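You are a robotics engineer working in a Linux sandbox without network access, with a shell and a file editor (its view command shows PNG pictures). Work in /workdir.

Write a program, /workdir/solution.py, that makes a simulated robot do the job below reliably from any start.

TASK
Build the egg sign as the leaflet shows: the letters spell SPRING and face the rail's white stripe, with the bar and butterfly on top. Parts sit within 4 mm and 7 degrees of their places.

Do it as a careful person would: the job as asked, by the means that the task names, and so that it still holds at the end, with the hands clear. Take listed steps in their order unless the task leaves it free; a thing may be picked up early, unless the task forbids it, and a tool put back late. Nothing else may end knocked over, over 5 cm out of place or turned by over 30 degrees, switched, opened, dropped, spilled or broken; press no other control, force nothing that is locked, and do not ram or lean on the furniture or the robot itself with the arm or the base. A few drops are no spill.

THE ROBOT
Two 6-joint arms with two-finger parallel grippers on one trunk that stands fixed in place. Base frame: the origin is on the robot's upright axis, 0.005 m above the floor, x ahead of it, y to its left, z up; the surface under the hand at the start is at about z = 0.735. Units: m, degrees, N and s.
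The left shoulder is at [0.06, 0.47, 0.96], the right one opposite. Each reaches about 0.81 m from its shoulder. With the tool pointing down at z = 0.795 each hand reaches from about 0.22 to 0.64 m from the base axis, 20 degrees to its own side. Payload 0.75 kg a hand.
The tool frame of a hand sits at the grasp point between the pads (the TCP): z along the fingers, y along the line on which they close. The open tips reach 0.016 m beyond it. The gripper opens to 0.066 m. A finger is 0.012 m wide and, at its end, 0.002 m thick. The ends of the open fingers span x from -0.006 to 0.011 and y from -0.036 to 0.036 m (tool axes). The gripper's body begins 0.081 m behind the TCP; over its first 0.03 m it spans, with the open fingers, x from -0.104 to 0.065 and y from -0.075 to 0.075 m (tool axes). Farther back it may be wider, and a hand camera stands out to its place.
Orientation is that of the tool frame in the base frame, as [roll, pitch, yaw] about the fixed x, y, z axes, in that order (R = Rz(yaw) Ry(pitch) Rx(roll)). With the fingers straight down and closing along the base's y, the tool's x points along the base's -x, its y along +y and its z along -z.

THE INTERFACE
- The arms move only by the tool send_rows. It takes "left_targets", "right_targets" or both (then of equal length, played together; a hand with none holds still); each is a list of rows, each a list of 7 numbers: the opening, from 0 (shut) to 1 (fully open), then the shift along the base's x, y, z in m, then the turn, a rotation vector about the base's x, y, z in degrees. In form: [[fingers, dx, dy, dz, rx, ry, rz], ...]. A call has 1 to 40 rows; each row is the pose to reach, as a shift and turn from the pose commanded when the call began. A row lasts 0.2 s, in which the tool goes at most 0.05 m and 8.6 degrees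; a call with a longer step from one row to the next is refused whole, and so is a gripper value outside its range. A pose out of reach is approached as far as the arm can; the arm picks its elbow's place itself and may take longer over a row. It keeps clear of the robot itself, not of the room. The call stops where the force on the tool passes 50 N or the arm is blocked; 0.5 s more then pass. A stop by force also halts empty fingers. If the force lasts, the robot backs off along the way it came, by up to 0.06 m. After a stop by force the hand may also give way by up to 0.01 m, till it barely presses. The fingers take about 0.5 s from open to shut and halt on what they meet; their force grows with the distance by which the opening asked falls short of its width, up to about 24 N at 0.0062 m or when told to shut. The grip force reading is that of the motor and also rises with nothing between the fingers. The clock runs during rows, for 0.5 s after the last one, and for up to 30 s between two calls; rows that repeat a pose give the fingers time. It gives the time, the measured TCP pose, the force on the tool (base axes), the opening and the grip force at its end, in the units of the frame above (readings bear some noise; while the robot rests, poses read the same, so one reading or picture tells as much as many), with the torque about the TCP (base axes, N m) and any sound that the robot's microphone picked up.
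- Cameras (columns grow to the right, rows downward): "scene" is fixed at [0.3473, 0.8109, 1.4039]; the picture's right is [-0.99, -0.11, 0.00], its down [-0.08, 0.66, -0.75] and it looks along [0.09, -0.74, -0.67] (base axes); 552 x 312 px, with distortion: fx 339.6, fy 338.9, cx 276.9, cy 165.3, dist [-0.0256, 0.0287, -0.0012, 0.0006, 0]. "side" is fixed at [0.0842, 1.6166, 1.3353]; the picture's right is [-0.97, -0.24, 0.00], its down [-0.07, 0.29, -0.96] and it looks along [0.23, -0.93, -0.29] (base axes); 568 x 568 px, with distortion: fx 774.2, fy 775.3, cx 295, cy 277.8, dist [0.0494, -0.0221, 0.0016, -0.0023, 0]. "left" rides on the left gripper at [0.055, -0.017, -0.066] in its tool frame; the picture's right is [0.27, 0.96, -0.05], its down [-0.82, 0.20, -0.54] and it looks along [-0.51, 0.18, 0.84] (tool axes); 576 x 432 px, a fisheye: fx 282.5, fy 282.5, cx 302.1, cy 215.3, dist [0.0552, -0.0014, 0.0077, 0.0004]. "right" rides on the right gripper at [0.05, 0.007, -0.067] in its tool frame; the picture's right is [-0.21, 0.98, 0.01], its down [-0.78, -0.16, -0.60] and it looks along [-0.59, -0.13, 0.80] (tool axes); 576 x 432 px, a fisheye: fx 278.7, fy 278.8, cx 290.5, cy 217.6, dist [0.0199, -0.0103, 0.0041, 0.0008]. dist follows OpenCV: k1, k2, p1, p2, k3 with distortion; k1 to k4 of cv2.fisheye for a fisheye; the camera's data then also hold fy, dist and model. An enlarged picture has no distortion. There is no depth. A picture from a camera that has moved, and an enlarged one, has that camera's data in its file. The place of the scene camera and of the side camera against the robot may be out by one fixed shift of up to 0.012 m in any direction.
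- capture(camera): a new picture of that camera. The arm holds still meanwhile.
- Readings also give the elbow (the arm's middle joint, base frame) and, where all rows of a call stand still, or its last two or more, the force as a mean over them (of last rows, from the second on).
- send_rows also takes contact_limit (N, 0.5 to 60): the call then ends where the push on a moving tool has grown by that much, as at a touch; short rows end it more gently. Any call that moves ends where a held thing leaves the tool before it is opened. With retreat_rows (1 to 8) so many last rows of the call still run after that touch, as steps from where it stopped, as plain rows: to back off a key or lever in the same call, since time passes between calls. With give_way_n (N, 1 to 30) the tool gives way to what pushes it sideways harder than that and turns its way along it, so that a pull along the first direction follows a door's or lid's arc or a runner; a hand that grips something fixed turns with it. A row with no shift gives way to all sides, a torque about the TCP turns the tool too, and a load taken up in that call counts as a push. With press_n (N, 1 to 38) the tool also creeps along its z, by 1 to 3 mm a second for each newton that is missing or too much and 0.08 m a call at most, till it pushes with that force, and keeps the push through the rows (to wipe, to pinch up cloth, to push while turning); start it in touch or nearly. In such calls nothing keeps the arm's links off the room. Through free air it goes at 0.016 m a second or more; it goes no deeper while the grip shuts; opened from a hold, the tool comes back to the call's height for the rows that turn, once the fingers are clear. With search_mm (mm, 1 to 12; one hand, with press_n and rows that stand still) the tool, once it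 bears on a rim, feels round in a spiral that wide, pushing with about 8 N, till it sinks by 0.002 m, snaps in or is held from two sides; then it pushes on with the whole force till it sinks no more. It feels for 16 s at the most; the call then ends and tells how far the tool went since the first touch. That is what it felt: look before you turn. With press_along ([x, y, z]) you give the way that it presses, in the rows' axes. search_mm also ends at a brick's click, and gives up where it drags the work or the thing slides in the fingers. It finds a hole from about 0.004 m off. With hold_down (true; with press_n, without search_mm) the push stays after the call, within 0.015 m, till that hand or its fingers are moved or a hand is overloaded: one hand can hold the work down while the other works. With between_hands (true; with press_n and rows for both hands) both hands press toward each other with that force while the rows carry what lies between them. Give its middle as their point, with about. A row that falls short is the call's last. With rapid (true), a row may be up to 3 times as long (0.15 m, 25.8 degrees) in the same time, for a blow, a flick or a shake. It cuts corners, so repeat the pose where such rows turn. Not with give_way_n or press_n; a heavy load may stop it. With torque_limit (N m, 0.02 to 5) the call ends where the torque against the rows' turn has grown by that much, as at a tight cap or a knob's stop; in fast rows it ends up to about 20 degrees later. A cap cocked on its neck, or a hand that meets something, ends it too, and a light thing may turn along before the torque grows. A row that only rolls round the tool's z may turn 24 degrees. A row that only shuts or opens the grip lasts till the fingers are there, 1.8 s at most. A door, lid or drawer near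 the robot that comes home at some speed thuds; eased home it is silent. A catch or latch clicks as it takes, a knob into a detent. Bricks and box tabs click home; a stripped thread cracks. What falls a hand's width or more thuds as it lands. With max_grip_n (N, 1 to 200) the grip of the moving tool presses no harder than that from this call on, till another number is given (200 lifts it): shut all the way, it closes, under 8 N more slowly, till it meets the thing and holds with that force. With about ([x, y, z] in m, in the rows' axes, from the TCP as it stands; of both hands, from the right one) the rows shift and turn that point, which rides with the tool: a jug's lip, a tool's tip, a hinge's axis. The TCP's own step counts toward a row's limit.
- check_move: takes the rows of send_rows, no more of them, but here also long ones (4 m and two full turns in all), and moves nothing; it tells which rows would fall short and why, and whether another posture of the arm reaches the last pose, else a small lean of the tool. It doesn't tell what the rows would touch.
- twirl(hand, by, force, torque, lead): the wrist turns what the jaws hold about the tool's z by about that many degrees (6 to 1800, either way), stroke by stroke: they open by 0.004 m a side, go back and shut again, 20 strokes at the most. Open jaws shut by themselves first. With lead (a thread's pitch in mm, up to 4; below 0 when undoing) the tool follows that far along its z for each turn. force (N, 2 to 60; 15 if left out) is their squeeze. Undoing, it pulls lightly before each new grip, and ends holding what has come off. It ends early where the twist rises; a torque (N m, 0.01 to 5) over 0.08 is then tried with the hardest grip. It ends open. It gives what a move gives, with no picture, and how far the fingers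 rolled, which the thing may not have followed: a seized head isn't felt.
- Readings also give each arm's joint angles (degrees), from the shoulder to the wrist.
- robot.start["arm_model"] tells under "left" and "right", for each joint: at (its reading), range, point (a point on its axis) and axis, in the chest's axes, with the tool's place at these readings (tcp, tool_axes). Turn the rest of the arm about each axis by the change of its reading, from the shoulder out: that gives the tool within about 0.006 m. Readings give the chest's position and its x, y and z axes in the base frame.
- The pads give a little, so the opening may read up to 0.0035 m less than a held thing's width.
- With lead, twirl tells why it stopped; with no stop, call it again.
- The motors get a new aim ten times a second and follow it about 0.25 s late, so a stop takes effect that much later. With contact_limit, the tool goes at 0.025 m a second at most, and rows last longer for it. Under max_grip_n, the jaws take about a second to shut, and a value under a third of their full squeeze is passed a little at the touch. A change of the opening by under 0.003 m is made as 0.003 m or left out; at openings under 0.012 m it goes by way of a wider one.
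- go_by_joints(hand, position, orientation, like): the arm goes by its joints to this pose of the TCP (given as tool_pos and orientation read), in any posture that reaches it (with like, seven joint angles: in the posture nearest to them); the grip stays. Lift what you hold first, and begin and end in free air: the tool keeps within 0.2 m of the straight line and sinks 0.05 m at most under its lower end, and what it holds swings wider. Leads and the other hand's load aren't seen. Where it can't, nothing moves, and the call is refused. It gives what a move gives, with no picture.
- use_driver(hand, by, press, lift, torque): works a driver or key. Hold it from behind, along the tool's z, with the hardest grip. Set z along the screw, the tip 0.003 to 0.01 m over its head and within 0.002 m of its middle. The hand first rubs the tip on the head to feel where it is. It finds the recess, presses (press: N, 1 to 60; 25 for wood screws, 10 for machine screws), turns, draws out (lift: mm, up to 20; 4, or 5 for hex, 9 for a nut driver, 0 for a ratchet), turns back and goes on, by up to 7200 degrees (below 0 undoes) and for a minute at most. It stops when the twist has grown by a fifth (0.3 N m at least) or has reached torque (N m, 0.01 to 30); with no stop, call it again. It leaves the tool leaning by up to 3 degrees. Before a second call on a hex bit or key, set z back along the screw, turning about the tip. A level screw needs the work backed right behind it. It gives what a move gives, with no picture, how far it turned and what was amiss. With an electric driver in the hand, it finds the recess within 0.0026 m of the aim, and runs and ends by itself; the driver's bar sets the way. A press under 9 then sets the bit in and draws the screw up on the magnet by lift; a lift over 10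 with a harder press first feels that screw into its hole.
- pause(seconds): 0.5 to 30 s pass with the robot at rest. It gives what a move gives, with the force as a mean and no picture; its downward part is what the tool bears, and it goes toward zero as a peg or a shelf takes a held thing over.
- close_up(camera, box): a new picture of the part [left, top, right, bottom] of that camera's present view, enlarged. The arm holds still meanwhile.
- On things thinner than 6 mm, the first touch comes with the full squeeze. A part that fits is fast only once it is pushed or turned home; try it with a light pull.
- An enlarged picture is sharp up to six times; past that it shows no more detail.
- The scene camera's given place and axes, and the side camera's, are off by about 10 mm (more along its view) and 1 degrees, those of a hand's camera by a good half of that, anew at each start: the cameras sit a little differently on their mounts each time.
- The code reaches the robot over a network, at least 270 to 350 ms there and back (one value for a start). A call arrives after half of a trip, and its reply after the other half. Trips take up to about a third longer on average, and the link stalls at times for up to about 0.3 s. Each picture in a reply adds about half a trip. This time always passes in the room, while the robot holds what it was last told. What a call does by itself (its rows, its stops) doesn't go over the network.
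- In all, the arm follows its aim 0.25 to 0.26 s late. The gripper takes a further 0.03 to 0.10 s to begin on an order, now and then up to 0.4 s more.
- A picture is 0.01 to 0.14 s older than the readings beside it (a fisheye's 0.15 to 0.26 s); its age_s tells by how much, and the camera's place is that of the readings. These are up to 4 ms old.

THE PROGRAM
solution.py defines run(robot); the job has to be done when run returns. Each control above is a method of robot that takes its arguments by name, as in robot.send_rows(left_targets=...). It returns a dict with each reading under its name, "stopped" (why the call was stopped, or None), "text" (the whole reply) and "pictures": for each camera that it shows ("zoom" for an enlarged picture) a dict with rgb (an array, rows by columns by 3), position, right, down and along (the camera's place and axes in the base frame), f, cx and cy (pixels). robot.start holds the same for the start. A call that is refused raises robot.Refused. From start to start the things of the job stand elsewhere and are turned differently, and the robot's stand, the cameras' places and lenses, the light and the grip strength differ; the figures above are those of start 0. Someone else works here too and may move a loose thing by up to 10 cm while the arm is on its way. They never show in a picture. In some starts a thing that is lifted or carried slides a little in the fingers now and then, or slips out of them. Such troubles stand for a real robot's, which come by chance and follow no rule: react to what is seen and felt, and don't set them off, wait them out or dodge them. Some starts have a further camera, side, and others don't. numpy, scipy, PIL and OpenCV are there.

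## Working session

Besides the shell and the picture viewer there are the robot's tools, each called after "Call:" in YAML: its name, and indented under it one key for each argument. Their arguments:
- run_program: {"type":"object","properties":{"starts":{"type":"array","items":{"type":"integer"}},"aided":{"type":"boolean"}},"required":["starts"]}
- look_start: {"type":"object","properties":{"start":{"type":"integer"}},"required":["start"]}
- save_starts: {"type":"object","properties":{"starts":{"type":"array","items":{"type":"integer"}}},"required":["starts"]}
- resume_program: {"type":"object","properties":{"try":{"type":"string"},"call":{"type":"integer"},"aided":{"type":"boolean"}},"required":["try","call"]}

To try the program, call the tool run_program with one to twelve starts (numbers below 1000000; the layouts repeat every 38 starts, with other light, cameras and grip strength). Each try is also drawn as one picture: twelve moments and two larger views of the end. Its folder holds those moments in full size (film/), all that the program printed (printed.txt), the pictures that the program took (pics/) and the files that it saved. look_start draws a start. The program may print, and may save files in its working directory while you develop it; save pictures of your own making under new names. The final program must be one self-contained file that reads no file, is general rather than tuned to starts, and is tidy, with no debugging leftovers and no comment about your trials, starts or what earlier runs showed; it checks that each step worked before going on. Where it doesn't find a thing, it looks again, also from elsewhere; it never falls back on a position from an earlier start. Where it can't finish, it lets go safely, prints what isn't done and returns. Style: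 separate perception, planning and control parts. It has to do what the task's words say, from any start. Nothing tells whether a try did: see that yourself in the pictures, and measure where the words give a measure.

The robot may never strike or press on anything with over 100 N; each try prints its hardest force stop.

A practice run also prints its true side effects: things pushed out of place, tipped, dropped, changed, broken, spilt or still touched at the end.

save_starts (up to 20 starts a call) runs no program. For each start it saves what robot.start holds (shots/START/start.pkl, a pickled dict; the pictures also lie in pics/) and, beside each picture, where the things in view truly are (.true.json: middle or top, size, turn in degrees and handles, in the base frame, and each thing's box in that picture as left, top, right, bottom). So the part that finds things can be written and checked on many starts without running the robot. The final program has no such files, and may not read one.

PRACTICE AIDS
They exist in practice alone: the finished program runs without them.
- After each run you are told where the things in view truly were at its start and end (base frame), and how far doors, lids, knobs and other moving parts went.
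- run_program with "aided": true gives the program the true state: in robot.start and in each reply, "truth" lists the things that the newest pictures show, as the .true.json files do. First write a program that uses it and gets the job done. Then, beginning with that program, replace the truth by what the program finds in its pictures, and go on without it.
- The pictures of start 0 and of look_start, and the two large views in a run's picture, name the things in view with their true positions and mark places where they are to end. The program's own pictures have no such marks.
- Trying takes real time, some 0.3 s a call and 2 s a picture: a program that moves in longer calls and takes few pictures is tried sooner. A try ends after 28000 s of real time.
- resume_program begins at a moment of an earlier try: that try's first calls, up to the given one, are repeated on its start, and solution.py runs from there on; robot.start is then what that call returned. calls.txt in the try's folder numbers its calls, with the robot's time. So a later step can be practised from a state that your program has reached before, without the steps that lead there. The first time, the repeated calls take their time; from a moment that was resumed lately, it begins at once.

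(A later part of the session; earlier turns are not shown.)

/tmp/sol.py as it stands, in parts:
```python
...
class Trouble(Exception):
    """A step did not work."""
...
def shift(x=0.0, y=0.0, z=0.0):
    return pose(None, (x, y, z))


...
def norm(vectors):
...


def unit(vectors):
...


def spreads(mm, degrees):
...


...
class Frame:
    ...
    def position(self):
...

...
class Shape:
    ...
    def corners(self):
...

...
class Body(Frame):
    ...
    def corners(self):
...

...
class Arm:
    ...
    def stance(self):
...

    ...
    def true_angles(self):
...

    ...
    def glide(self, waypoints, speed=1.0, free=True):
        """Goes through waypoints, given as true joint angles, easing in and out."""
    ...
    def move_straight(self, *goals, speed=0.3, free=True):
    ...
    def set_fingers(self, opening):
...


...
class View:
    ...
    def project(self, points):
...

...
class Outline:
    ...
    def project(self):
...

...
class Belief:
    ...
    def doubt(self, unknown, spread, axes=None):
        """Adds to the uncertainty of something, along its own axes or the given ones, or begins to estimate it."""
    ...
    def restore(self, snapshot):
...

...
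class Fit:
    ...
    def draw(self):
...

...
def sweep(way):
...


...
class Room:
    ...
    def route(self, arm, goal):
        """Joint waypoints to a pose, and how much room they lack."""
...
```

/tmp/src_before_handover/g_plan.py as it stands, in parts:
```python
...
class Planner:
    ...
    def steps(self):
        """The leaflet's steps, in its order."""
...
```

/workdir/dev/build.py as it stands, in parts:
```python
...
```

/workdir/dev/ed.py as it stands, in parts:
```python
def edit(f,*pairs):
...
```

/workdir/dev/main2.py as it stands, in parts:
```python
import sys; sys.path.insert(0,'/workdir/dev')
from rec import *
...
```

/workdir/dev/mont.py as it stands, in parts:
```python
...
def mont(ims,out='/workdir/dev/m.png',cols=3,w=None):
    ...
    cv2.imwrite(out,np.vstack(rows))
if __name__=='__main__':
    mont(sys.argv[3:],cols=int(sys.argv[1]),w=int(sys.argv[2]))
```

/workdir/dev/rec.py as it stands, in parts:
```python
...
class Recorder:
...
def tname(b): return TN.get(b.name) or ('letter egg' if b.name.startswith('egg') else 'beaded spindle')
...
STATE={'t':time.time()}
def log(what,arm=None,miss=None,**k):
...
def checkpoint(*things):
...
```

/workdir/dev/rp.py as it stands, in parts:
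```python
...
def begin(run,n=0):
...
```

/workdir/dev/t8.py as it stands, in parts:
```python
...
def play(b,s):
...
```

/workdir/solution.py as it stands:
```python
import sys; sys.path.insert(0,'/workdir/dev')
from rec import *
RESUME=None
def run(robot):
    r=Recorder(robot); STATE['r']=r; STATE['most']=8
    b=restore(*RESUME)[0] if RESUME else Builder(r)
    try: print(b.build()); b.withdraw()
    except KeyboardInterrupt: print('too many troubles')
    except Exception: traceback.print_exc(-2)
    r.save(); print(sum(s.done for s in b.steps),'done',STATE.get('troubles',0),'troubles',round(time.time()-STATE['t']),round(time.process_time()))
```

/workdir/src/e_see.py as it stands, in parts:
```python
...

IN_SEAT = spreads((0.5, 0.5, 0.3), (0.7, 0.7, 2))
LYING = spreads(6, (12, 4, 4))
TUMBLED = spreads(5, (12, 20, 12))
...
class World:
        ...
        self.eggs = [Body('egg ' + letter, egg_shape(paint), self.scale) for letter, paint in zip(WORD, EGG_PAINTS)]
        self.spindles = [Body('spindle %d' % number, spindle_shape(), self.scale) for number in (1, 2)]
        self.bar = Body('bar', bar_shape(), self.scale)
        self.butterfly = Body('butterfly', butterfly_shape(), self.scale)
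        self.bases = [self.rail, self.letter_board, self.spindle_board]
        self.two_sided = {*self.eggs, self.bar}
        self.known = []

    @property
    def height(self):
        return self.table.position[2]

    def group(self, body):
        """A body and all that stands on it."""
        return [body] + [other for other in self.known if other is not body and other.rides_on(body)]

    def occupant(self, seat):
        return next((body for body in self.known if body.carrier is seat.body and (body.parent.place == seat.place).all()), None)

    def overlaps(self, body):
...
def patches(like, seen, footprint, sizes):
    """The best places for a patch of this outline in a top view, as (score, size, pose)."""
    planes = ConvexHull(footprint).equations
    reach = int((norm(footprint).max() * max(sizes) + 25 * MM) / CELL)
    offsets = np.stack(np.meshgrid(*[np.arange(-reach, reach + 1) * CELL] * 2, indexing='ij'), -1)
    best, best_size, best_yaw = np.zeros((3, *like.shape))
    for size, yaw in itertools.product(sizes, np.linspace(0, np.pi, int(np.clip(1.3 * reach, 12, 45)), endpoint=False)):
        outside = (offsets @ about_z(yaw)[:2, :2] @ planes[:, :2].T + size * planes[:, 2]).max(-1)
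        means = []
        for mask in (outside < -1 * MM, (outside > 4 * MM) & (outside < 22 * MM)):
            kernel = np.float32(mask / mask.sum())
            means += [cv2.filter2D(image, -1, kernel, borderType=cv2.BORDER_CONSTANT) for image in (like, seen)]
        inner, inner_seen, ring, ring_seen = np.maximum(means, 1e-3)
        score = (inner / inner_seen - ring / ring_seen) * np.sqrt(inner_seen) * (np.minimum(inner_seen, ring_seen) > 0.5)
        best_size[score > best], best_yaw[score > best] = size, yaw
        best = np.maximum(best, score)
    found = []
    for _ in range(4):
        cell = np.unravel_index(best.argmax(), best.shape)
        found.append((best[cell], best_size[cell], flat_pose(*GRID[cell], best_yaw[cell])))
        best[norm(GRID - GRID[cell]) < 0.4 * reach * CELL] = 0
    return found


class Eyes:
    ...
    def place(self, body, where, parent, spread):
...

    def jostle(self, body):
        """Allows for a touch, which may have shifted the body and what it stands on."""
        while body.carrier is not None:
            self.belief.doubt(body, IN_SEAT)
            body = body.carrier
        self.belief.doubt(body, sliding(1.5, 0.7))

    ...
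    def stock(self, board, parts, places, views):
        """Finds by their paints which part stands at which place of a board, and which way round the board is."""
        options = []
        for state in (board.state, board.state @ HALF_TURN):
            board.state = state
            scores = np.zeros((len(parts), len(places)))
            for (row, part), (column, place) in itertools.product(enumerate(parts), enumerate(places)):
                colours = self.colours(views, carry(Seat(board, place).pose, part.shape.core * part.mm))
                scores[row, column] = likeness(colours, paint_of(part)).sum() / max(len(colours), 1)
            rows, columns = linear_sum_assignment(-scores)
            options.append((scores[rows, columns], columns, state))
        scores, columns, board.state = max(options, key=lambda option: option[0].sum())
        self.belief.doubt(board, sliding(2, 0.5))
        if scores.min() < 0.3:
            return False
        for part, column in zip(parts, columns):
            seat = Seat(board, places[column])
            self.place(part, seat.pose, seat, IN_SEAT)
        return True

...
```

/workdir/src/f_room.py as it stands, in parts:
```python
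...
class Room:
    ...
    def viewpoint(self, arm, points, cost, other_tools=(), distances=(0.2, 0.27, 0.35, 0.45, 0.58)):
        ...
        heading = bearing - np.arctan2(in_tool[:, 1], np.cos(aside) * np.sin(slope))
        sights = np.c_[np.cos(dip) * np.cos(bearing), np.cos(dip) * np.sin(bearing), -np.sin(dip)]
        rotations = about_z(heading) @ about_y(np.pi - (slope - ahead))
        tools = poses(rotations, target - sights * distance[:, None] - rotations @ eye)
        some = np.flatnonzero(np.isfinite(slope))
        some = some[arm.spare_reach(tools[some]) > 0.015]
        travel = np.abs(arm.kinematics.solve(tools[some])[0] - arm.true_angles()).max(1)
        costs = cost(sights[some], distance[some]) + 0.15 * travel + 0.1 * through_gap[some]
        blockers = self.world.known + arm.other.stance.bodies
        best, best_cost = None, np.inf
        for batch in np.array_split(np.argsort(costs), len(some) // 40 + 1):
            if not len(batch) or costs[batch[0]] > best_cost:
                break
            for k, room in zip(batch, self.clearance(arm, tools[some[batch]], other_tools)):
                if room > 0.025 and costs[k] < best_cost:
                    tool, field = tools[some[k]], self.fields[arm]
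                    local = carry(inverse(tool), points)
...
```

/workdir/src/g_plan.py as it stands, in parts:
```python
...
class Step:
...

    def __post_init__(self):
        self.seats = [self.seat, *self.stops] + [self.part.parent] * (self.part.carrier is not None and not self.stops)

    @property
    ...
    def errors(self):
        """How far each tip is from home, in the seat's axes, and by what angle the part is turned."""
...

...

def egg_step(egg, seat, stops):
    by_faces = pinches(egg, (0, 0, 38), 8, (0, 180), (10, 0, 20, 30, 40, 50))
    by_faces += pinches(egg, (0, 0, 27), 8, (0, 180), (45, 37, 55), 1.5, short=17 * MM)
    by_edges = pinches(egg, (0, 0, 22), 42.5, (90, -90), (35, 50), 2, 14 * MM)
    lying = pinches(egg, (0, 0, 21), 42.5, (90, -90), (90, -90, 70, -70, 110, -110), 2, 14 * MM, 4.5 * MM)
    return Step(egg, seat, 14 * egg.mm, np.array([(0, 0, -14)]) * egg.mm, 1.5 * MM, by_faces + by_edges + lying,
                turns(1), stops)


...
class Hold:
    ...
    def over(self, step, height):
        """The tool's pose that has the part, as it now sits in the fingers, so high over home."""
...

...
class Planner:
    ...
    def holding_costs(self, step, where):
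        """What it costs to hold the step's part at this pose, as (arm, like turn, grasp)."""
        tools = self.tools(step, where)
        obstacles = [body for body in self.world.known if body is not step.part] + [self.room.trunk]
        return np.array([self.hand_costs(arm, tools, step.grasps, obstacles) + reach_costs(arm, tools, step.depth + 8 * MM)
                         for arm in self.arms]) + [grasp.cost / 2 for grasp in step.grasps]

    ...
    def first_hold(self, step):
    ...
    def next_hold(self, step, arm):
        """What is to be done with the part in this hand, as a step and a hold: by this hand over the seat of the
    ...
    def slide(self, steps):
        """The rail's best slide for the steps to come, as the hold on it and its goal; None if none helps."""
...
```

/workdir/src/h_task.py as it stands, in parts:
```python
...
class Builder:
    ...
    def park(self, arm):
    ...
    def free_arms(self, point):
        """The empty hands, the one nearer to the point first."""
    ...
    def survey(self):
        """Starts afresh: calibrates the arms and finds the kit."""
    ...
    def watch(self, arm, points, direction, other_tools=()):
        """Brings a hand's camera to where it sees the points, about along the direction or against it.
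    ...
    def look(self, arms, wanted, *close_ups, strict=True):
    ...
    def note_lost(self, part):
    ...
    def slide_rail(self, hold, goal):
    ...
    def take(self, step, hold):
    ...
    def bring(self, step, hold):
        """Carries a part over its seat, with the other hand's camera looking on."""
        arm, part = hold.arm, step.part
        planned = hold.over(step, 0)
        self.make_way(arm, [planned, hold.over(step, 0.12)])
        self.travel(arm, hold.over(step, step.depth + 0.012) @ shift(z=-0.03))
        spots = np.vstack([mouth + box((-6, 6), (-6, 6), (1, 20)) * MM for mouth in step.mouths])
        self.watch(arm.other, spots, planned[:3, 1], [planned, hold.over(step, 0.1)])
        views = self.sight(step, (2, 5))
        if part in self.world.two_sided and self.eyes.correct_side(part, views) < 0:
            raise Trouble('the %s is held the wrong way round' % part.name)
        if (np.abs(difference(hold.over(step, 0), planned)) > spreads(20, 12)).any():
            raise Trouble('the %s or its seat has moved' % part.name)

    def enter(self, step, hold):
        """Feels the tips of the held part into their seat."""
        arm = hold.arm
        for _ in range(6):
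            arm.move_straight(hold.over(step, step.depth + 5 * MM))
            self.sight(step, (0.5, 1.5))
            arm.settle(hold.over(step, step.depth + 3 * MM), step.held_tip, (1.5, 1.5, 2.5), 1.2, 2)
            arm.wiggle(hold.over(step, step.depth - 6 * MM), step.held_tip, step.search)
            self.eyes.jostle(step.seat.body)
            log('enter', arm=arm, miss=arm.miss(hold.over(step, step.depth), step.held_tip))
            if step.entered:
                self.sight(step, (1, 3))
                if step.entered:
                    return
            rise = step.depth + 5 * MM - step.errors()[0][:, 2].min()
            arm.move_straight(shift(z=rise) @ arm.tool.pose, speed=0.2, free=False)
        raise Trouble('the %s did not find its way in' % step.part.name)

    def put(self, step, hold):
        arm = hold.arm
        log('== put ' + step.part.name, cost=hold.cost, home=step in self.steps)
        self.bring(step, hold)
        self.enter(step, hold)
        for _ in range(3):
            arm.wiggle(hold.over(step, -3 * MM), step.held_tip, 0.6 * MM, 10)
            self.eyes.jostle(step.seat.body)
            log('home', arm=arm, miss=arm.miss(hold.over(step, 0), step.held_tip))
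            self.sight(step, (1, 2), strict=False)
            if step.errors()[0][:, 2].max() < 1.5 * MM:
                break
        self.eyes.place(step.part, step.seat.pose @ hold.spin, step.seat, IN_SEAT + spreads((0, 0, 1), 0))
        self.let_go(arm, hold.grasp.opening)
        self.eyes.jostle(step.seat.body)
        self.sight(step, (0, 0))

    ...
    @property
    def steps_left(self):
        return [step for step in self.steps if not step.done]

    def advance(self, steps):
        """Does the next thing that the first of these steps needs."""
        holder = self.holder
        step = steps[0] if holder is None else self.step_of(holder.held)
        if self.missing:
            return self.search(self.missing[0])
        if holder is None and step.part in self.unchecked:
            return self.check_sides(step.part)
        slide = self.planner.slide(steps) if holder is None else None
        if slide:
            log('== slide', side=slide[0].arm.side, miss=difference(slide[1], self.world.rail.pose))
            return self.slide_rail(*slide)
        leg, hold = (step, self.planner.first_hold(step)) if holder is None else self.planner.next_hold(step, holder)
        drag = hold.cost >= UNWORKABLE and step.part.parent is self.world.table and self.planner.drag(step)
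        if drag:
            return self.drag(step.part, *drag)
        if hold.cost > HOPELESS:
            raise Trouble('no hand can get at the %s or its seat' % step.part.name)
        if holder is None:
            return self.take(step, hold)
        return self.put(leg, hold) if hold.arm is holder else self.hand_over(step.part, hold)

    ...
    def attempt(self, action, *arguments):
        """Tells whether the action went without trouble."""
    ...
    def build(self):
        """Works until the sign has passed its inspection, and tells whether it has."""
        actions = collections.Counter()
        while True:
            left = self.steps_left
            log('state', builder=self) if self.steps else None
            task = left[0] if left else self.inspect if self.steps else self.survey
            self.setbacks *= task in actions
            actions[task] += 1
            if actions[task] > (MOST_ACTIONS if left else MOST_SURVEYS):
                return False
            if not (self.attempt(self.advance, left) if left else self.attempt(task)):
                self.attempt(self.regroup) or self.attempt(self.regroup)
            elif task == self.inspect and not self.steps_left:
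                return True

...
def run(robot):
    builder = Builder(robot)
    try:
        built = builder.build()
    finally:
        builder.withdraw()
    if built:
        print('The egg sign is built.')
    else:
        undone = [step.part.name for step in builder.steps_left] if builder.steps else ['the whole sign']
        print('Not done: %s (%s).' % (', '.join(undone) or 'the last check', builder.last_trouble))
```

```bash
cd /workdir && cat > /tmp/e.py <<'E'
import sys; sys.path.insert(0,'/workdir/dev')
from ed import edit
edit('g_plan.py',
(("""    @property
    def done(self):""","\n\ndef egg_step"),'''    def check(self):
        """Notes whether the part is home. Once it was, it takes a clear miss to undo that."""
        offsets, angle = self.errors()
        miss = max(norm(offsets / (3.5 * MM, 3.5 * MM, 2.5 * MM)).max(), angle / (6 * DEG))
        self.done = self.part.parent is self.seat and miss < (2 if self.done else 1)
        return self.done
'''),
("""    def __post_init__(self):
""","""    def __post_init__(self):
        self.done = False
"""),
("""        obstacles = [body for body in self.world.known if body is not step.part] + [self.room.trunk]
""","""        obstacles = [body for body in self.world.known if body is not step.part] + [self.room.trunk]
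"""),
)
edit('h_task.py',
("""    @property
    def steps_left(self):
        return [step for step in self.steps if not step.done]
""","""    def steps_left(self):
        return [step for step in self.steps if not step.check()]
"""),
("            left = self.steps_left\n","            left = self.steps_left()\n"),
("and not self.steps_left:","and not self.steps_left():"),
("in builder.steps_left]","in builder.steps_left()]"),
("""        if holder is None and step.part in self.unchecked:
""","""        if holder is None and self.built_in(step.part):
            raise Trouble('the %s does not sit right under the parts on top of it' % step.part.name)
        if holder is None and step.part in self.unchecked:
"""),
("""    def advance(self, steps):
""","""    def built_in(self, part):
        world = self.world
        under_bar = part is not world.bar and part.carrier is world.rail and world.bar.carrier is world.rail
        return under_bar or len(world.group(part)) > 1

    def advance(self, steps):
"""),
("""        for _ in range(6):
            arm.move_straight(hold.over""","""        for _ in range(4):
            arm.move_straight(hold.over"""),
("box((-6, 6), (-6, 6), (1, 20)) * MM for mouth","box((-6, 6), (-6, 6), (1, 10, 20, 36)) * MM for mouth"),
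)
edit('f_room.py',("blockers = self.world.known + arm.other.stance.bodies","blockers = self.world.known + arm.other.stance.bodies + [self.trunk]"))
edit('e_see.py',
("""            self.belief.doubt(body, IN_SEAT)
""","""            self.belief.doubt(body, play(body))
"""),
("""IN_SEAT = spreads((0.5, 0.5, 0.3), (0.7, 0.7, 2))
""","""def play(part):
    \"\"\"How far a part can stir in its seat.\"\"\"
    levers = np.array([norm(np.cross(axis, part.shape.corners)).max() for axis in (X, Y, Z)])
    return spreads((0.5, 0.5, 0.3), np.minimum((0.7, 0.7, 2), 60 / levers))


"""),
("self.place(part, seat.pose, seat, IN_SEAT)","self.place(part, seat.pose, seat, play(part))"),
)
edit('h_task.py',("IN_SEAT + spreads","play(step.part) + spreads"))
E
python /tmp/e.py; grep -n IN_SEAT src/*; python dev/build.py
```

```text
2642 lines; 28 long
```

Call:
run_program:
  starts: [116,118,121,123,125,126]

```text
start 116: the program ran to its end; ended at 919 s after 536 calls; force stops 0; side effects: none; picture: runs/024_start116/film.png
truly, at the start (base frame, m): slotted sign rail middle [0.52, -0.008, 0.751], turned -105.0 degrees; top bar middle [0.414, 0.37, 0.757], turned 15.0 degrees; wooden butterfly middle [0.522, 0.254, 0.788], turned 85.0 degrees; beaded spindle middle [0.329, 0.271, 0.814], turned -125.0 degrees; beaded spindle middle [0.421, 0.263, 0.814], turned -58.0 degrees; letter egg middle [0.378, -0.424, 0.784], turned -79.0 degrees; letter egg middle [0.363, -0.35, 0.784], turned 101.0 degrees; letter egg middle [0.498, -0.401, 0.784], turned 101.0 degrees; letter egg middle [0.469, -0.253, 0.784], turned -79.0 degrees; letter egg middle [0.483, -0.327, 0.784], turned 104.0 degrees; letter egg middle [0.349, -0.277, 0.784], turned 97.0 degrees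; letter board middle [0.433, -0.337, 0.751], turned -79.0 degrees; spindle board middle [0.444, 0.296, 0.754], turned -95.0 degrees
truly, at the end (base frame, m): slotted sign rail middle [0.352, -0.017, 0.751], turned -107.0 degrees; top bar middle [0.353, -0.018, 0.861], turned -107.0 degrees; wooden butterfly middle [0.353, -0.018, 0.887], turned 73.0 degrees; beaded spindle middle [0.305, -0.169, 0.809], turned -91.0 degrees; beaded spindle middle [0.399, 0.134, 0.809], turned -68.0 degrees; letter egg middle [0.388, 0.097, 0.785], turned -107.0 degrees; letter egg middle [0.374, 0.051, 0.785], turned -107.0 degrees; letter egg middle [0.36, 0.006, 0.785], turned -108.0 degrees; letter egg middle [0.345, -0.04, 0.785], turned -107.0 degrees; letter egg middle [0.331, -0.086, 0.785], turned -108.0 degrees; letter egg middle [0.317, -0.131, 0.785], turned -108.0 degrees; letter board middle [0.432, -0.337, 0.751], turned -79.0 degrees
The egg sign is built.

start 118: the program ran to its end; ended at 865 s after 503 calls; force stops 0; side effects: none; picture: runs/024_start118/film.png
truly, at the start (base frame, m): slotted sign rail middle [0.558, 0.03, 0.748], turned -43.0 degrees; top bar middle [0.49, 0.342, 0.752], turned 169.0 degrees; wooden butterfly middle [0.599, 0.252, 0.783], turned 105.0 degrees; beaded spindle middle [0.418, 0.221, 0.808], turned 120.0 degrees; beaded spindle middle [0.504, 0.235, 0.808], turned 145.0 degrees; letter egg middle [0.383, -0.36, 0.78], turned -99.0 degrees; letter egg middle [0.507, -0.304, 0.78], turned -98.0 degrees; letter egg middle [0.488, -0.445, 0.78], turned 82.0 degrees; letter egg middle [0.392, -0.289, 0.78], turned 82.0 degrees; letter egg middle [0.497, -0.375, 0.78], turned 82.0 degrees;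 letter egg middle [0.373, -0.43, 0.78], turned 82.0 degrees; letter board middle [0.449, -0.368, 0.748], turned -98.0 degrees; spindle board middle [0.517, 0.272, 0.751], turned -80.0 degrees
truly, at the end (base frame, m): slotted sign rail middle [0.411, -0.002, 0.748], turned -59.0 degrees; top bar middle [0.412, -0.002, 0.852], turned 121.0 degrees; wooden butterfly middle [0.412, -0.003, 0.877], turned 121.0 degrees; beaded spindle middle [0.488, -0.131, 0.803], turned 137.0 degrees; beaded spindle middle [0.334, 0.126, 0.803], turned 166.0 degrees; letter egg middle [0.353, 0.095, 0.781], turned -58.0 degrees; letter egg middle [0.376, 0.056, 0.781], turned -60.0 degrees; letter egg middle [0.399, 0.017, 0.781], turned -59.0 degrees; letter egg middle [0.423, -0.022, 0.781], turned -59.0 degrees; letter egg middle [0.446, -0.06, 0.781], turned -59.0 degrees; letter egg middle [0.469, -0.099, 0.781], turned -59.0 degrees; letter board middle [0.449, -0.369, 0.748], turned -98.0 degrees
The egg sign is built.

start 121: the program ran to its end; ended at 853 s after 511 calls; force stops 0; side effects: none; picture: runs/024_start121/film.png
truly, at the start (base frame, m): slotted sign rail middle [0.431, -0.113, 0.753], turned 126.0 degrees; top bar middle [0.523, 0.243, 0.763], turned 180.0 degrees; wooden butterfly middle [0.61, 0.141, 0.792], turned 88.0 degrees; beaded spindle middle [0.407, 0.148, 0.819], turned 57.0 degrees; beaded spindle middle [0.503, 0.145, 0.819], turned -176.0 degrees; letter egg middle [0.355, -0.525, 0.788], turned -82.0 degrees; letter egg middle [0.459, -0.35, 0.788], turned 97.0 degrees; letter egg middle [0.482, -0.506, 0.788], turned 98.0 degrees; letter egg middle [0.332, -0.368, 0.788], turned 98.0 degrees; letter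 egg middle [0.343, -0.447, 0.788], turned 98.0 degrees; letter egg middle [0.47, -0.428, 0.788], turned -82.0 degrees; letter board middle [0.417, -0.436, 0.752], turned -82.0 degrees; spindle board middle [0.525, 0.181, 0.755], turned -92.0 degrees; egg sign leaflet middle [0.787, -0.179, 0.871], turned -94.0 degrees
truly, at the end (base frame, m): slotted sign rail middle [0.455, 0.017, 0.753], turned 173.0 degrees; top bar middle [0.456, 0.017, 0.868], turned 173.0 degrees; wooden butterfly middle [0.456, 0.017, 0.895], turned 173.0 degrees; beaded spindle middle [0.29, 0.038, 0.814], turned -39.0 degrees; beaded spindle middle [0.621, -0.004, 0.814], turned -116.0 degrees; letter egg middle [0.579, 0.001, 0.789], turned 172.0 degrees; letter egg middle [0.53, 0.008, 0.789], turned 173.0 degrees; letter egg middle [0.48, 0.014, 0.789], turned 173.0 degrees; letter egg middle [0.43, 0.02, 0.789], turned 173.0 degrees; letter egg middle [0.381, 0.027, 0.789], turned 172.0 degrees; letter egg middle [0.33, 0.033, 0.789], turned 175.0 degrees; letter board middle [0.416, -0.436, 0.752], turned -82.0 degrees
The egg sign is built.

start 123: the program ran to its end; ended at 841 s after 513 calls; force stops 0; side effects: none; picture: runs/024_start123/film.png
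truly, at the start (base frame, m): slotted sign rail middle [0.489, 0.02, 0.748], turned 149.0 degrees; top bar middle [0.516, 0.339, 0.753], turned -174.0 degrees; wooden butterfly middle [0.582, 0.228, 0.784], turned 81.0 degrees; beaded spindle middle [0.397, 0.256, 0.809], turned 12.0 degrees; beaded spindle middle [0.484, 0.243, 0.809], turned -139.0 degrees; letter egg middle [0.342, -0.23, 0.78], turned 93.0 degrees; letter egg middle [0.346, -0.303, 0.78], turned 93.0 degrees; letter egg middle [0.464, -0.296, 0.78], turned 93.0 degrees; letter egg middle [0.46, -0.223, 0.78], turned 93.0 degrees; letter egg middle [0.468, -0.369, 0.78], turned 93.0 degrees; letter egg middle [0.35, -0.375, 0.78], turned 93.0 degrees; letter board middle [0.415, -0.299, 0.748], turned -87.0 degrees; spindle board middle [0.509, 0.274, 0.751], turned -99.0 degrees
truly, at the end (base frame, m): slotted sign rail middle [0.407, -0.019, 0.748], turned 140.0 degrees; top bar middle [0.407, -0.02, 0.855], turned -40.0 degrees; wooden butterfly middle [0.407, -0.019, 0.88], turned 140.0 degrees; beaded spindle middle [0.289, 0.079, 0.804], turned -110.0 degrees; beaded spindle middle [0.526, -0.117, 0.804], turned -97.0 degrees; letter egg middle [0.496, -0.092, 0.781], turned 140.0 degrees; letter egg middle [0.461, -0.063, 0.781], turned 141.0 degrees; letter egg middle [0.425, -0.034, 0.781], turned 140.0 degrees; letter egg middle [0.389, -0.004, 0.781], turned 140.0 degrees; letter egg middle [0.354, 0.025, 0.781], turned 141.0 degrees; letter egg middle [0.318, 0.055, 0.781], turned 140.0 degrees; letter board middle [0.414, -0.299, 0.748], turned -87.0 degrees
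The egg sign is built.

start 125: the program ran to its end; ended at 904 s after 553 calls; force stops 0; side effects: none; picture: runs/024_start125/film.png
truly, at the start (base frame, m): slotted sign rail middle [0.376, 0.088, 0.757], turned -54.0 degrees; top bar middle [0.56, 0.295, 0.758], turned -87.0 degrees; wooden butterfly middle [0.501, 0.325, 0.79], turned -95.0 degrees; beaded spindle middle [0.325, 0.339, 0.814], turned -107.0 degrees; beaded spindle middle [0.409, 0.332, 0.814], turned -2.0 degrees; letter egg middle [0.478, -0.216, 0.787], turned 100.0 degrees; letter egg middle [0.466, -0.148, 0.787], turned -80.0 degrees; letter egg middle [0.49, -0.284, 0.787], turned -80.0 degrees; letter egg middle [0.38, -0.304, 0.787], turned 100.0 degrees; letter egg middle [0.356, -0.168, 0.787], turned 100.0 degrees; letter egg middle [0.368, -0.236, 0.787], turned 100.0 degrees; letter board middle [0.432, -0.225, 0.756], turned -80.0 degrees; spindle board middle [0.43, 0.363, 0.759], turned -95.0 degrees
truly, at the end (base frame, m): slotted sign rail middle [0.32, 0.05, 0.757], turned -82.0 degrees; top bar middle [0.321, 0.05, 0.857], turned 97.0 degrees; wooden butterfly middle [0.321, 0.049, 0.881], turned -82.0 degrees; beaded spindle middle [0.34, -0.094, 0.81], turned -82.0 degrees; beaded spindle middle [0.301, 0.194, 0.81], turned 11.0 degrees; letter egg middle [0.306, 0.159, 0.788], turned -83.0 degrees; letter egg middle [0.312, 0.116, 0.788], turned -83.0 degrees; letter egg middle [0.317, 0.072, 0.788], turned -82.0 degrees; letter egg middle [0.324, 0.028, 0.788], turned -82.0 degrees; letter egg middle [0.329, -0.015, 0.788], turned -82.0 degrees; letter egg middle [0.335, -0.059, 0.788], turned -82.0 degrees; spindle board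 middle [0.43, 0.363, 0.759], turned -95.0 degrees
The egg sign is built.

start 126: the program ran to its end; ended at 840 s after 514 calls; force stops 0; side effects: none; picture: runs/024_start126/film.png
truly, at the start (base frame, m): slotted sign rail middle [0.431, 0.08, 0.759], turned -139.0 degrees; top bar middle [0.394, 0.398, 0.765], turned -153.0 degrees; wooden butterfly middle [0.496, 0.326, 0.796], turned -73.0 degrees; beaded spindle middle [0.314, 0.269, 0.821], turned 170.0 degrees; beaded spindle middle [0.4, 0.296, 0.821], turned 96.0 degrees; letter egg middle [0.451, -0.17, 0.792], turned 95.0 degrees; letter egg middle [0.344, -0.329, 0.792], turned 95.0 degrees; letter egg middle [0.331, -0.181, 0.792], turned 95.0 degrees; letter egg middle [0.464, -0.318, 0.792], turned 95.0 degrees; letter egg middle [0.457, -0.244, 0.792], turned 95.0 degrees; letter egg middle [0.337, -0.255, 0.792], turned 95.0 degrees; letter board middle [0.407, -0.249, 0.758], turned -85.0 degrees; spindle board middle [0.409, 0.335, 0.761], turned -73.0 degrees
truly, at the end (base frame, m): slotted sign rail middle [0.373, 0.045, 0.759], turned -121.0 degrees; top bar middle [0.373, 0.045, 0.868], turned -121.0 degrees; wooden butterfly middle [0.373, 0.045, 0.893], turned -121.0 degrees; beaded spindle middle [0.293, -0.089, 0.816], turned 139.0 degrees; beaded spindle middle [0.454, 0.18, 0.816], turned 47.0 degrees; letter egg middle [0.434, 0.147, 0.793], turned -121.0 degrees; letter egg middle [0.41, 0.106, 0.793], turned -121.0 degrees; letter egg middle [0.386, 0.066, 0.793], turned -122.0 degrees; letter egg middle [0.361, 0.025, 0.793], turned -121.0 degrees; letter egg middle [0.337, -0.016, 0.793], turned -122.0 degrees; letter egg middle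 [0.313, -0.056, 0.793], turned -121.0 degrees; spindle board middle [0.409, 0.335, 0.761], turned -73.0 degrees
The egg sign is built.
```

```bash
cd /workdir && cp solution.py dev/sol_024.py; ls runs/024_start116/film; ls runs/024_start116/pics | tail -4; python -c "
import cv2;print(cv2.imread('runs/024_start116/film.png').shape)"
```

```text
00_0s.png
01_46s.png
02_79s.png
03_125s.png
04_164s.png
05_229s.png
06_290s.png
07_400s.png
08_497s.png
09_685s.png
10_809s.png
11_919s.png
585_zoom.json
585_zoom.png
586_zoom.json
586_zoom.png
(1000, 1280, 3)
```

View /workdir/runs/024_start121/film.png

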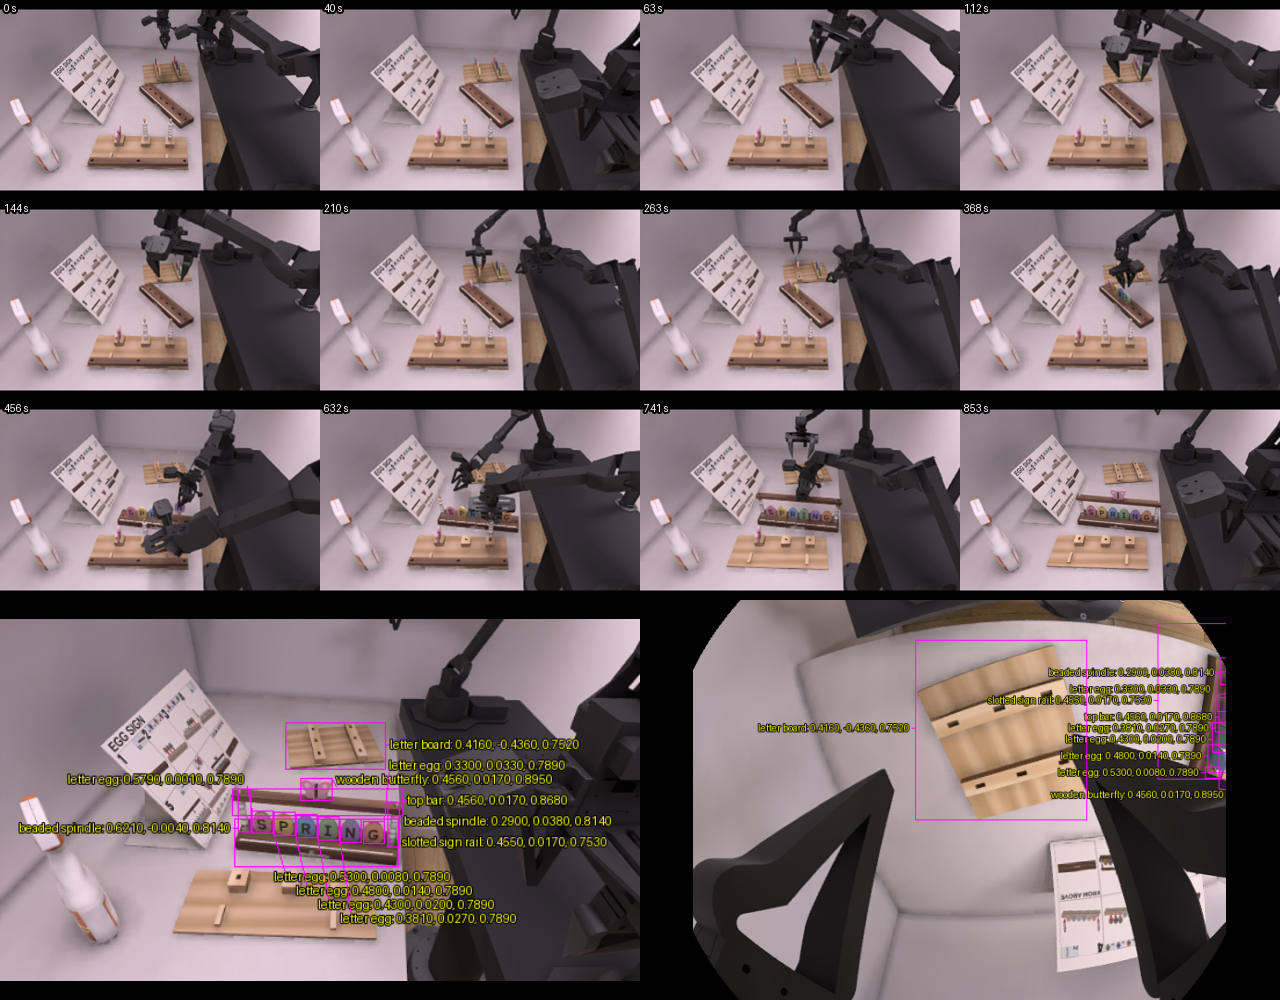

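```bash
cd /workdir && rm -rf runs/024_*/pics runs/023_*/pics runs/022_*/pics; cat > dev/main3.py <<'E'
# dev: lets each small part fall somewhere on its way and records the views of the search
import sys; sys.path.insert(0,'/workdir/dev')
from rec import *
def drop(b,step,rng):
    arm=b.holder; hold=b.planner.next_hold(step,arm)[1]
    goal=hold.over(step,step.depth+.012)@shift(z=-.03)
    way=np.r_[[arm.true_angles()],b.room.route(arm,goal)[0]]; L=np.r_[0,np.cumsum(sweep(way)+1e-6)]; u=rng.random()*L[-1]
    arm.glide([*way[1:][L[1:]<u],np.array([np.interp(u,L,c) for c in way.T])])
    log('drop',at=step.part.position.round(3))
    arm.set_fingers(arm.opening+.008); arm.set_fingers(FULL_OPENING); b.note_lost(step.part); arm.held=None
def run(robot):
    r=Recorder(robot); STATE['r']=r; b=Builder(r); b.survey(); rng=np.random.default_rng(int(r.start['left_tool_pos'][0]*1e4))
    s=b.planner.slide(b.steps); s and b.slide_rail(*s)
    for k in [0,6,9,1,7,3,5,2]:
        step=b.steps[k]
        try:
            b.take(step,b.planner.first_hold(step)); drop(b,step,rng)
            centre=np.r_[step.part.position[:2],b.world.height+.03]; arm=b.free_arms(centre)[0]; b.park(arm.other)
            outward=unit((centre-arm.kinematics.shoulder)*(1,1,0)); region=centre+box((-.1,0,.1),(-.1,0,.1),[0]); views=[]
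            for side in (-1,1,0):
                b.watch(arm,region,outward*abs(side)+side*np.cross(Z,outward)-2*Z); views+=b.look([arm],[])
            checkpoint(b,step,views,dict(r.truth))
        except b.troubles as e: log('TROUBLE %s'%e); b.attempt(b.regroup)
E
cp dev/main3.py solution.py
```

```text
(no output)
```

Call:
run_program:
  starts: [127,128,129,130,131,132]
  aided: true

```text
start 127: the program ran to its end; ended at 508 s after 233 calls; force stops 0; side effects: sg i was dropped, not set down; picture: runs/025_start127/film.png
truly, at the start (base frame, m): slotted sign rail middle [0.499, -0.01, 0.746], turned -50.0 degrees; top bar middle [0.533, 0.352, 0.753], turned -164.0 degrees; wooden butterfly middle [0.622, 0.28, 0.781], turned 91.0 degrees; beaded spindle middle [0.443, 0.277, 0.805], turned -77.0 degrees; beaded spindle middle [0.528, 0.278, 0.805], turned -21.0 degrees; letter egg middle [0.47, -0.404, 0.777], turned -93.0 degrees; letter egg middle [0.474, -0.334, 0.777], turned -93.0 degrees; letter egg middle [0.478, -0.264, 0.777], turned -93.0 degrees; letter egg middle [0.357, -0.398, 0.777], turned 87.0 degrees; letter egg middle [0.361, -0.328, 0.777], turned 87.0 degrees; letter egg middle [0.364, -0.258, 0.777], turned 87.0 degrees; letter board middle [0.427, -0.332, 0.746], turned -93.0 degrees; spray bottle middle [0.692, -0.325, 0.869], turned 139.0 degrees
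truly, at the end (base frame, m): slotted sign rail middle [0.411, -0.025, 0.746], turned -59.0 degrees; top bar middle [0.533, 0.352, 0.753], turned -164.0 degrees; wooden butterfly middle [0.417, 0.291, 0.768], turned 9.0 degrees; beaded spindle middle [0.366, 0.286, 0.747], turned -91.0 degrees; beaded spindle middle [0.528, 0.278, 0.805], turned -21.0 degrees; letter egg middle [0.495, -0.258, 0.76], turned 177.0 degrees; letter egg middle [0.449, -0.058, 0.763], turned -15.0 degrees; letter egg middle [0.519, -0.172, 0.752], turned 20.0 degrees; letter egg middle [0.381, -0.301, 0.758], turned -7.0 degrees; letter egg middle [0.359, -0.328, 0.777], turned 91.0 degrees; letter egg middle [0.385, -0.06, 0.754], turned 121.0 degrees; letter board middle [0.425, -0.332, 0.746], turned -93.0 degrees; spray bottle middle [0.692, -0.325, 0.869], turned 139.0 degrees

start 128: the program crashed; ended at 139 s after 52 calls; force stops 0; side effects: none; picture: runs/025_start128/film.png
truly, at the start (base frame, m): slotted sign rail middle [0.522, -0.035, 0.753], turned -49.0 degrees; top bar middle [0.469, 0.316, 0.761], turned -176.0 degrees; wooden butterfly middle [0.595, 0.223, 0.787], turned -94.0 degrees; beaded spindle middle [0.418, 0.237, 0.811], turned 147.0 degrees; beaded spindle middle [0.502, 0.23, 0.811], turned 29.0 degrees; letter egg middle [0.351, -0.415, 0.784], turned 64.0 degrees; letter egg middle [0.482, -0.402, 0.784], turned 64.0 degrees; letter egg middle [0.452, -0.464, 0.784], turned -116.0 degrees; letter egg middle [0.412, -0.29, 0.784], turned -116.0 degrees; letter egg middle [0.381, -0.353, 0.784], turned 64.0 degrees; letter egg middle [0.513, -0.34, 0.784], turned 64.0 degrees; letter board middle [0.44, -0.381, 0.753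], turned -116.0 degrees; spindle board middle [0.523, 0.262, 0.756], turned -94.0 degrees
truly, at the end (base frame, m): slotted sign rail middle [0.495, -0.083, 0.753], turned -49.0 degrees; top bar middle [0.469, 0.316, 0.761], turned -176.0 degrees; wooden butterfly middle [0.595, 0.223, 0.787], turned -94.0 degrees; beaded spindle middle [0.418, 0.237, 0.811], turned 147.0 degrees; beaded spindle middle [0.502, 0.23, 0.811], turned 29.0 degrees; letter egg middle [0.351, -0.415, 0.784], turned 64.0 degrees; letter egg middle [0.482, -0.402, 0.784], turned 64.0 degrees; letter egg middle [0.452, -0.464, 0.784], turned -116.0 degrees; letter egg middle [0.412, -0.29, 0.784], turned -116.0 degrees; letter egg middle [0.381, -0.353, 0.784], turned 64.0 degrees; letter egg middle [0.513, -0.34, 0.784], turned 64.0 degrees; spindle board middle [0.523, 0.262, 0.756], turned -94.0 degrees; egg sign leaflet middle [0.835, -0.079, 0.874], turned -88.0 degrees; letter board middle [0.44, -0.381, 0.753], turned -116.0 degrees
Traceback (most recent call last):
  File "solution.py", line 13, in run
    s=b.planner.slide(b.steps); s and b.slide_rail(*s)
                                      ~~~~~~~~~~~~^^^^
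  File "/workdir/src/h_task.py", line 266, in slide_rail
    self.grip(rail, hold)
    ~~~~~~~~~^^^^^^^^^^^^
  File "/workdir/src/h_task.py", line 232, in grip
    raise Trouble('the %s has moved' % body.name)
dv.Trouble: the rail has moved

start 129: the program ran to its end; ended at 510 s after 239 calls; force stops 0; side effects: sg spindle0 was dropped, not set down; picture: runs/025_start129/film.png
truly, at the start (base frame, m): slotted sign rail middle [0.478, 0.07, 0.759], turned -13.0 degrees; top bar middle [0.463, 0.42, 0.769], turned -169.0 degrees; wooden butterfly middle [0.556, 0.358, 0.797], turned -90.0 degrees; beaded spindle middle [0.358, 0.358, 0.823], turned -174.0 degrees; beaded spindle middle [0.452, 0.358, 0.823], turned 50.0 degrees; letter egg middle [0.479, -0.276, 0.793], turned -92.0 degrees; letter egg middle [0.354, -0.276, 0.793], turned 90.0 degrees; letter egg middle [0.355, -0.122, 0.793], turned 90.0 degrees; letter egg middle [0.354, -0.199, 0.793], turned -90.0 degrees; letter egg middle [0.479, -0.122, 0.793], turned 90.0 degrees; letter egg middle [0.479, -0.199, 0.793], turned -93.0 degrees; letter board middle [0.427, -0.199, 0.758], turned -90.0 degrees; spindle board middle [0.473, 0.394, 0.761], turned -90.0 degrees
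truly, at the end (base frame, m): slotted sign rail middle [0.444, -0.006, 0.759], turned -3.0 degrees; top bar middle [0.463, 0.42, 0.769], turned -169.0 degrees; wooden butterfly middle [0.485, 0.468, 0.757], turned 123.0 degrees; beaded spindle middle [0.416, 0.241, 0.754], turned -138.0 degrees; beaded spindle middle [0.69, 0.025, 0.754], turned 165.0 degrees; letter egg middle [0.34, -0.062, 0.75], turned -86.0 degrees; letter egg middle [0.475, -0.065, 0.763], turned 94.0 degrees; letter egg middle [0.4, -0.067, 0.756], turned 101.0 degrees; letter egg middle [0.359, -0.138, 0.794], turned 74.0 degrees; letter egg middle [0.482, -0.123, 0.793], turned 90.0 degrees; letter egg middle [0.422, 0.108, 0.75], turned 165.0 degrees; letter board middle [0.43, -0.2, 0.758], turned -90.0 degrees; spindle board middle [0.473, 0.394, 0.761], turned -90.0 degrees

start 130: the program crashed; ended at 63 s after 34 calls; force stops 0; side effects: none; picture: runs/025_start130/film.png
truly, at the start (base frame, m): slotted sign rail middle [0.391, 0.058, 0.751], turned -73.0 degrees; top bar middle [0.433, 0.393, 0.755], turned -15.0 degrees; wooden butterfly middle [0.512, 0.276, 0.786], turned 94.0 degrees; beaded spindle middle [0.328, 0.282, 0.811], turned 50.0 degrees; beaded spindle middle [0.416, 0.279, 0.811], turned 161.0 degrees; letter egg middle [0.406, -0.299, 0.783], turned 101.0 degrees; letter egg middle [0.507, -0.207, 0.783], turned -79.0 degrees; letter egg middle [0.42, -0.37, 0.783], turned 101.0 degrees; letter egg middle [0.52, -0.277, 0.783], turned 101.0 degrees; letter egg middle [0.393, -0.229, 0.783], turned -79.0 degrees; letter egg middle [0.534, -0.348, 0.783], turned 101.0 degrees; letter board middle [0.473, -0.286, 0.751], turned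 -79.0 degrees; spindle board middle [0.436, 0.312, 0.754], turned -92.0 degrees
truly, at the end (base frame, m): slotted sign rail middle [0.391, 0.058, 0.751], turned -73.0 degrees; top bar middle [0.433, 0.393, 0.755], turned -15.0 degrees; wooden butterfly middle [0.512, 0.276, 0.786], turned 94.0 degrees; beaded spindle middle [0.328, 0.282, 0.811], turned 50.0 degrees; beaded spindle middle [0.416, 0.279, 0.811], turned 161.0 degrees; letter egg middle [0.406, -0.299, 0.783], turned 101.0 degrees; letter egg middle [0.507, -0.207, 0.783], turned -79.0 degrees; letter egg middle [0.42, -0.37, 0.783], turned 101.0 degrees; letter egg middle [0.52, -0.277, 0.783], turned 101.0 degrees; letter egg middle [0.393, -0.229, 0.783], turned -79.0 degrees; letter egg middle [0.534, -0.348, 0.783], turned 101.0 degrees; spindle board middle [0.436, 0.312, 0.754], turned -92.0 degrees
Traceback (most recent call last):
  File "solution.py", line 12, in run
    r=Recorder(robot); STATE['r']=r; b=Builder(r); b.survey(); rng=np.random.default_rng(int(r.start['left_tool_pos'][0]*1e4))
                                                   ~~~~~~~~^^
  File "/workdir/src/h_task.py", line 130, in survey
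    self.calibrate(arm)
    ~~~~~~~~~~~~~~^^^^^
  File "/workdir/src/h_task.py", line 100, in calibrate
    raise Trouble('the views of the %s camera do not agree' % arm.side)
dv.Trouble: the views of the right camera do not agree

start 131: the program ran to its end; ended at 486 s after 229 calls; force stops 0; side effects: sg g was dropped, not set down; picture: runs/025_start131/film.png
truly, at the start (base frame, m): slotted sign rail middle [0.478, 0.015, 0.744], turned -29.0 degrees; top bar middle [0.397, 0.306, 0.746], turned 101.0 degrees; wooden butterfly middle [0.441, 0.333, 0.778], turned -85.0 degrees; beaded spindle middle [0.265, 0.31, 0.802], turned -75.0 degrees; beaded spindle middle [0.348, 0.321, 0.802], turned -116.0 degrees; letter egg middle [0.454, -0.262, 0.774], turned 120.0 degrees; letter egg middle [0.323, -0.251, 0.774], turned -63.0 degrees; letter egg middle [0.423, -0.201, 0.774], turned 117.0 degrees; letter egg middle [0.354, -0.313, 0.774], turned -63.0 degrees; letter egg middle [0.485, -0.324, 0.774], turned -63.0 degrees; letter egg middle [0.385, -0.374, 0.774], turned 117.0 degrees; letter board middle [0.413, -0.283, 0.743], turned -63.0 degrees; spindle board middle [0.363, 0.356, 0.746], turned -82.0 degrees; spray bottle middle [0.569, -0.549, 0.867], turned -85.0 degrees
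truly, at the end (base frame, m): slotted sign rail middle [0.429, -0.017, 0.744], turned -27.0 degrees; top bar middle [0.396, 0.306, 0.746], turned 101.0 degrees; wooden butterfly middle [0.393, 0.296, 0.756], turned -40.0 degrees; beaded spindle middle [0.318, 0.173, 0.739], turned 130.0 degrees; beaded spindle middle [0.521, 0.303, 0.745], turned -168.0 degrees; letter egg middle [0.478, -0.194, 0.743], turned 68.0 degrees; letter egg middle [0.422, -0.12, 0.751], turned -18.0 degrees; letter egg middle [0.414, -0.018, 0.788], turned 149.0 degrees; letter egg middle [0.521, 0.114, 0.736], turned 46.0 degrees; letter egg middle [0.485, -0.324, 0.774], turned -63.0 degrees; letter egg middle [0.453, -0.24, 0.759], turned 120.0 degrees; letter board middle [0.412, -0.284, 0.743], turned -63.0 degrees; spindle board middle [0.361, 0.356, 0.746], turned -82.0 degrees

start 132: the program ran to its end; ended at 520 s after 251 calls; force stops 0; side effects: sg i was dropped, not set down; picture: runs/025_start132/film.png
truly, at the start (base frame, m): slotted sign rail middle [0.511, 0.111, 0.758], turned -118.0 degrees; top bar middle [0.502, 0.425, 0.768], turned -136.0 degrees; wooden butterfly middle [0.612, 0.404, 0.794], turned -54.0 degrees; beaded spindle middle [0.461, 0.294, 0.819], turned 172.0 degrees; beaded spindle middle [0.532, 0.346, 0.819], turned 121.0 degrees; letter egg middle [0.559, -0.16, 0.79], turned -77.0 degrees; letter egg middle [0.48, -0.33, 0.79], turned 104.0 degrees; letter egg middle [0.444, -0.189, 0.79], turned 104.0 degrees; letter egg middle [0.462, -0.259, 0.79], turned 104.0 degrees; letter egg middle [0.594, -0.302, 0.79], turned -76.0 degrees; letter egg middle [0.577, -0.231, 0.79], turned 104.0 degrees; letter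 board middle [0.529, -0.243, 0.757], turned -76.0 degrees; spindle board middle [0.528, 0.386, 0.76], turned -54.0 degrees
truly, at the end (base frame, m): slotted sign rail middle [0.442, 0.04, 0.758], turned -108.0 degrees; top bar middle [0.501, 0.425, 0.768], turned -136.0 degrees; wooden butterfly middle [0.55, 0.407, 0.757], turned -59.0 degrees; beaded spindle middle [0.468, 0.2, 0.778], turned 162.0 degrees; beaded spindle middle [0.563, 0.199, 0.753], turned 43.0 degrees; letter egg middle [0.47, -0.09, 0.766], turned -158.0 degrees; letter egg middle [0.576, -0.041, 0.749], turned 64.0 degrees; letter egg middle [0.455, 0.051, 0.791], turned 88.0 degrees; letter egg middle [0.484, -0.197, 0.787], turned 95.0 degrees; letter egg middle [0.593, -0.302, 0.79], turned -76.0 degrees; letter egg middle [0.52, -0.181, 0.757], turned 7.0 degrees; spray bottle middle [0.511, -0.533, 0.88], turned -40.0 degrees; letter board middle [0.527, -0.243, 0.757], turned -76.0 degrees
```

```bash
cd /workdir && grep -v scores runs/025_start130/log.txt | cut -c1-100; ls runs/025_start130/pics/*right.png | tail -6 | xargs python dev/mont.py 3 480; cp dev/m.png dev/m1.png
cat > dev/dr.py <<'E'
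# the recorded drops
from rp import *
def drops(prefix='025'):
    for d in sorted(glob.glob('/workdir/runs/%s*/ck'%prefix)):
        run=d.split('/')[-2]; begin(run)
        for f in sorted(os.listdir(d)):
            got=restore(run,int(f[:-4]))
            if len(got)<4: continue
            b,step,views,T=got; k=b.steps.index(step); L=T[tname(step.part)]
            others=[p.corners.mean(0) for p in b.world.known if tname(p)==tname(step.part)]+[c for r,nm,c in SEEN if r==run and nm==tname(step.part)]
            t=max(L,key=lambda t:min([norm(c-t['centre']) for c in others]+[9])); SEEN.append((run,tname(step.part),np.array(t['centre'])))
            yield run,b,step,views,t
SEEN=[]
if __name__=='__main__':
    IM=[]
    for run,b,step,views,t in drops():
        v=min(views,key=lambda v:norm(v.project(np.array(t['centre']))-(288,130))); p=np.clip(v.project(np.array(t['centre'])),60,v.size-60).astype(int)
        im=cv2.resize(draw(v,[])[p[1]-60:p[1]+60,p[0]-60:p[0]+60],None,fx=2,fy=2,interpolation=cv2.INTER_CUBIC); cv2.putText(im,'%s %s t%s'%(run[-3:],step.part.name[:5],t.get('tilt')),(2,14),0,.5,(0,0,255),1); IM.append(im)
    mont(IM,cols=8)
E
python dev/dr.py
```

```text
#6 chose body=rail share=1 found=True
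#8 calibrate good=1 errors=[-0.1 -0.1 -0.   1.6 -0.9 -0.5]
#10 calibrate good=2 errors=[-0.1 -0.1 -0.   1.7 -0.9 -0.5]
#12 calibrate good=3 errors=[-0.1 -0.2 -0.   1.8 -0.9 -0.3]
#24 calibrate good=0 errors=[0. 0. 0. 0. 0. 0.]
#26 calibrate good=0 errors=[0. 0. 0. 0. 0. 0.]
#28 calibrate good=0 errors=[0. 0. 0. 0. 0. 0.]
#30 calibrate good=0 errors=[0. 0. 0. 0. 0. 0.]
#32 calibrate good=1 errors=[ 0.1  0.4  0.2 -2.7  0.  -1.3]
#34 calibrate good=2 errors=[ 0.2  0.4  0.2 -2.8  0.  -1.2]
```

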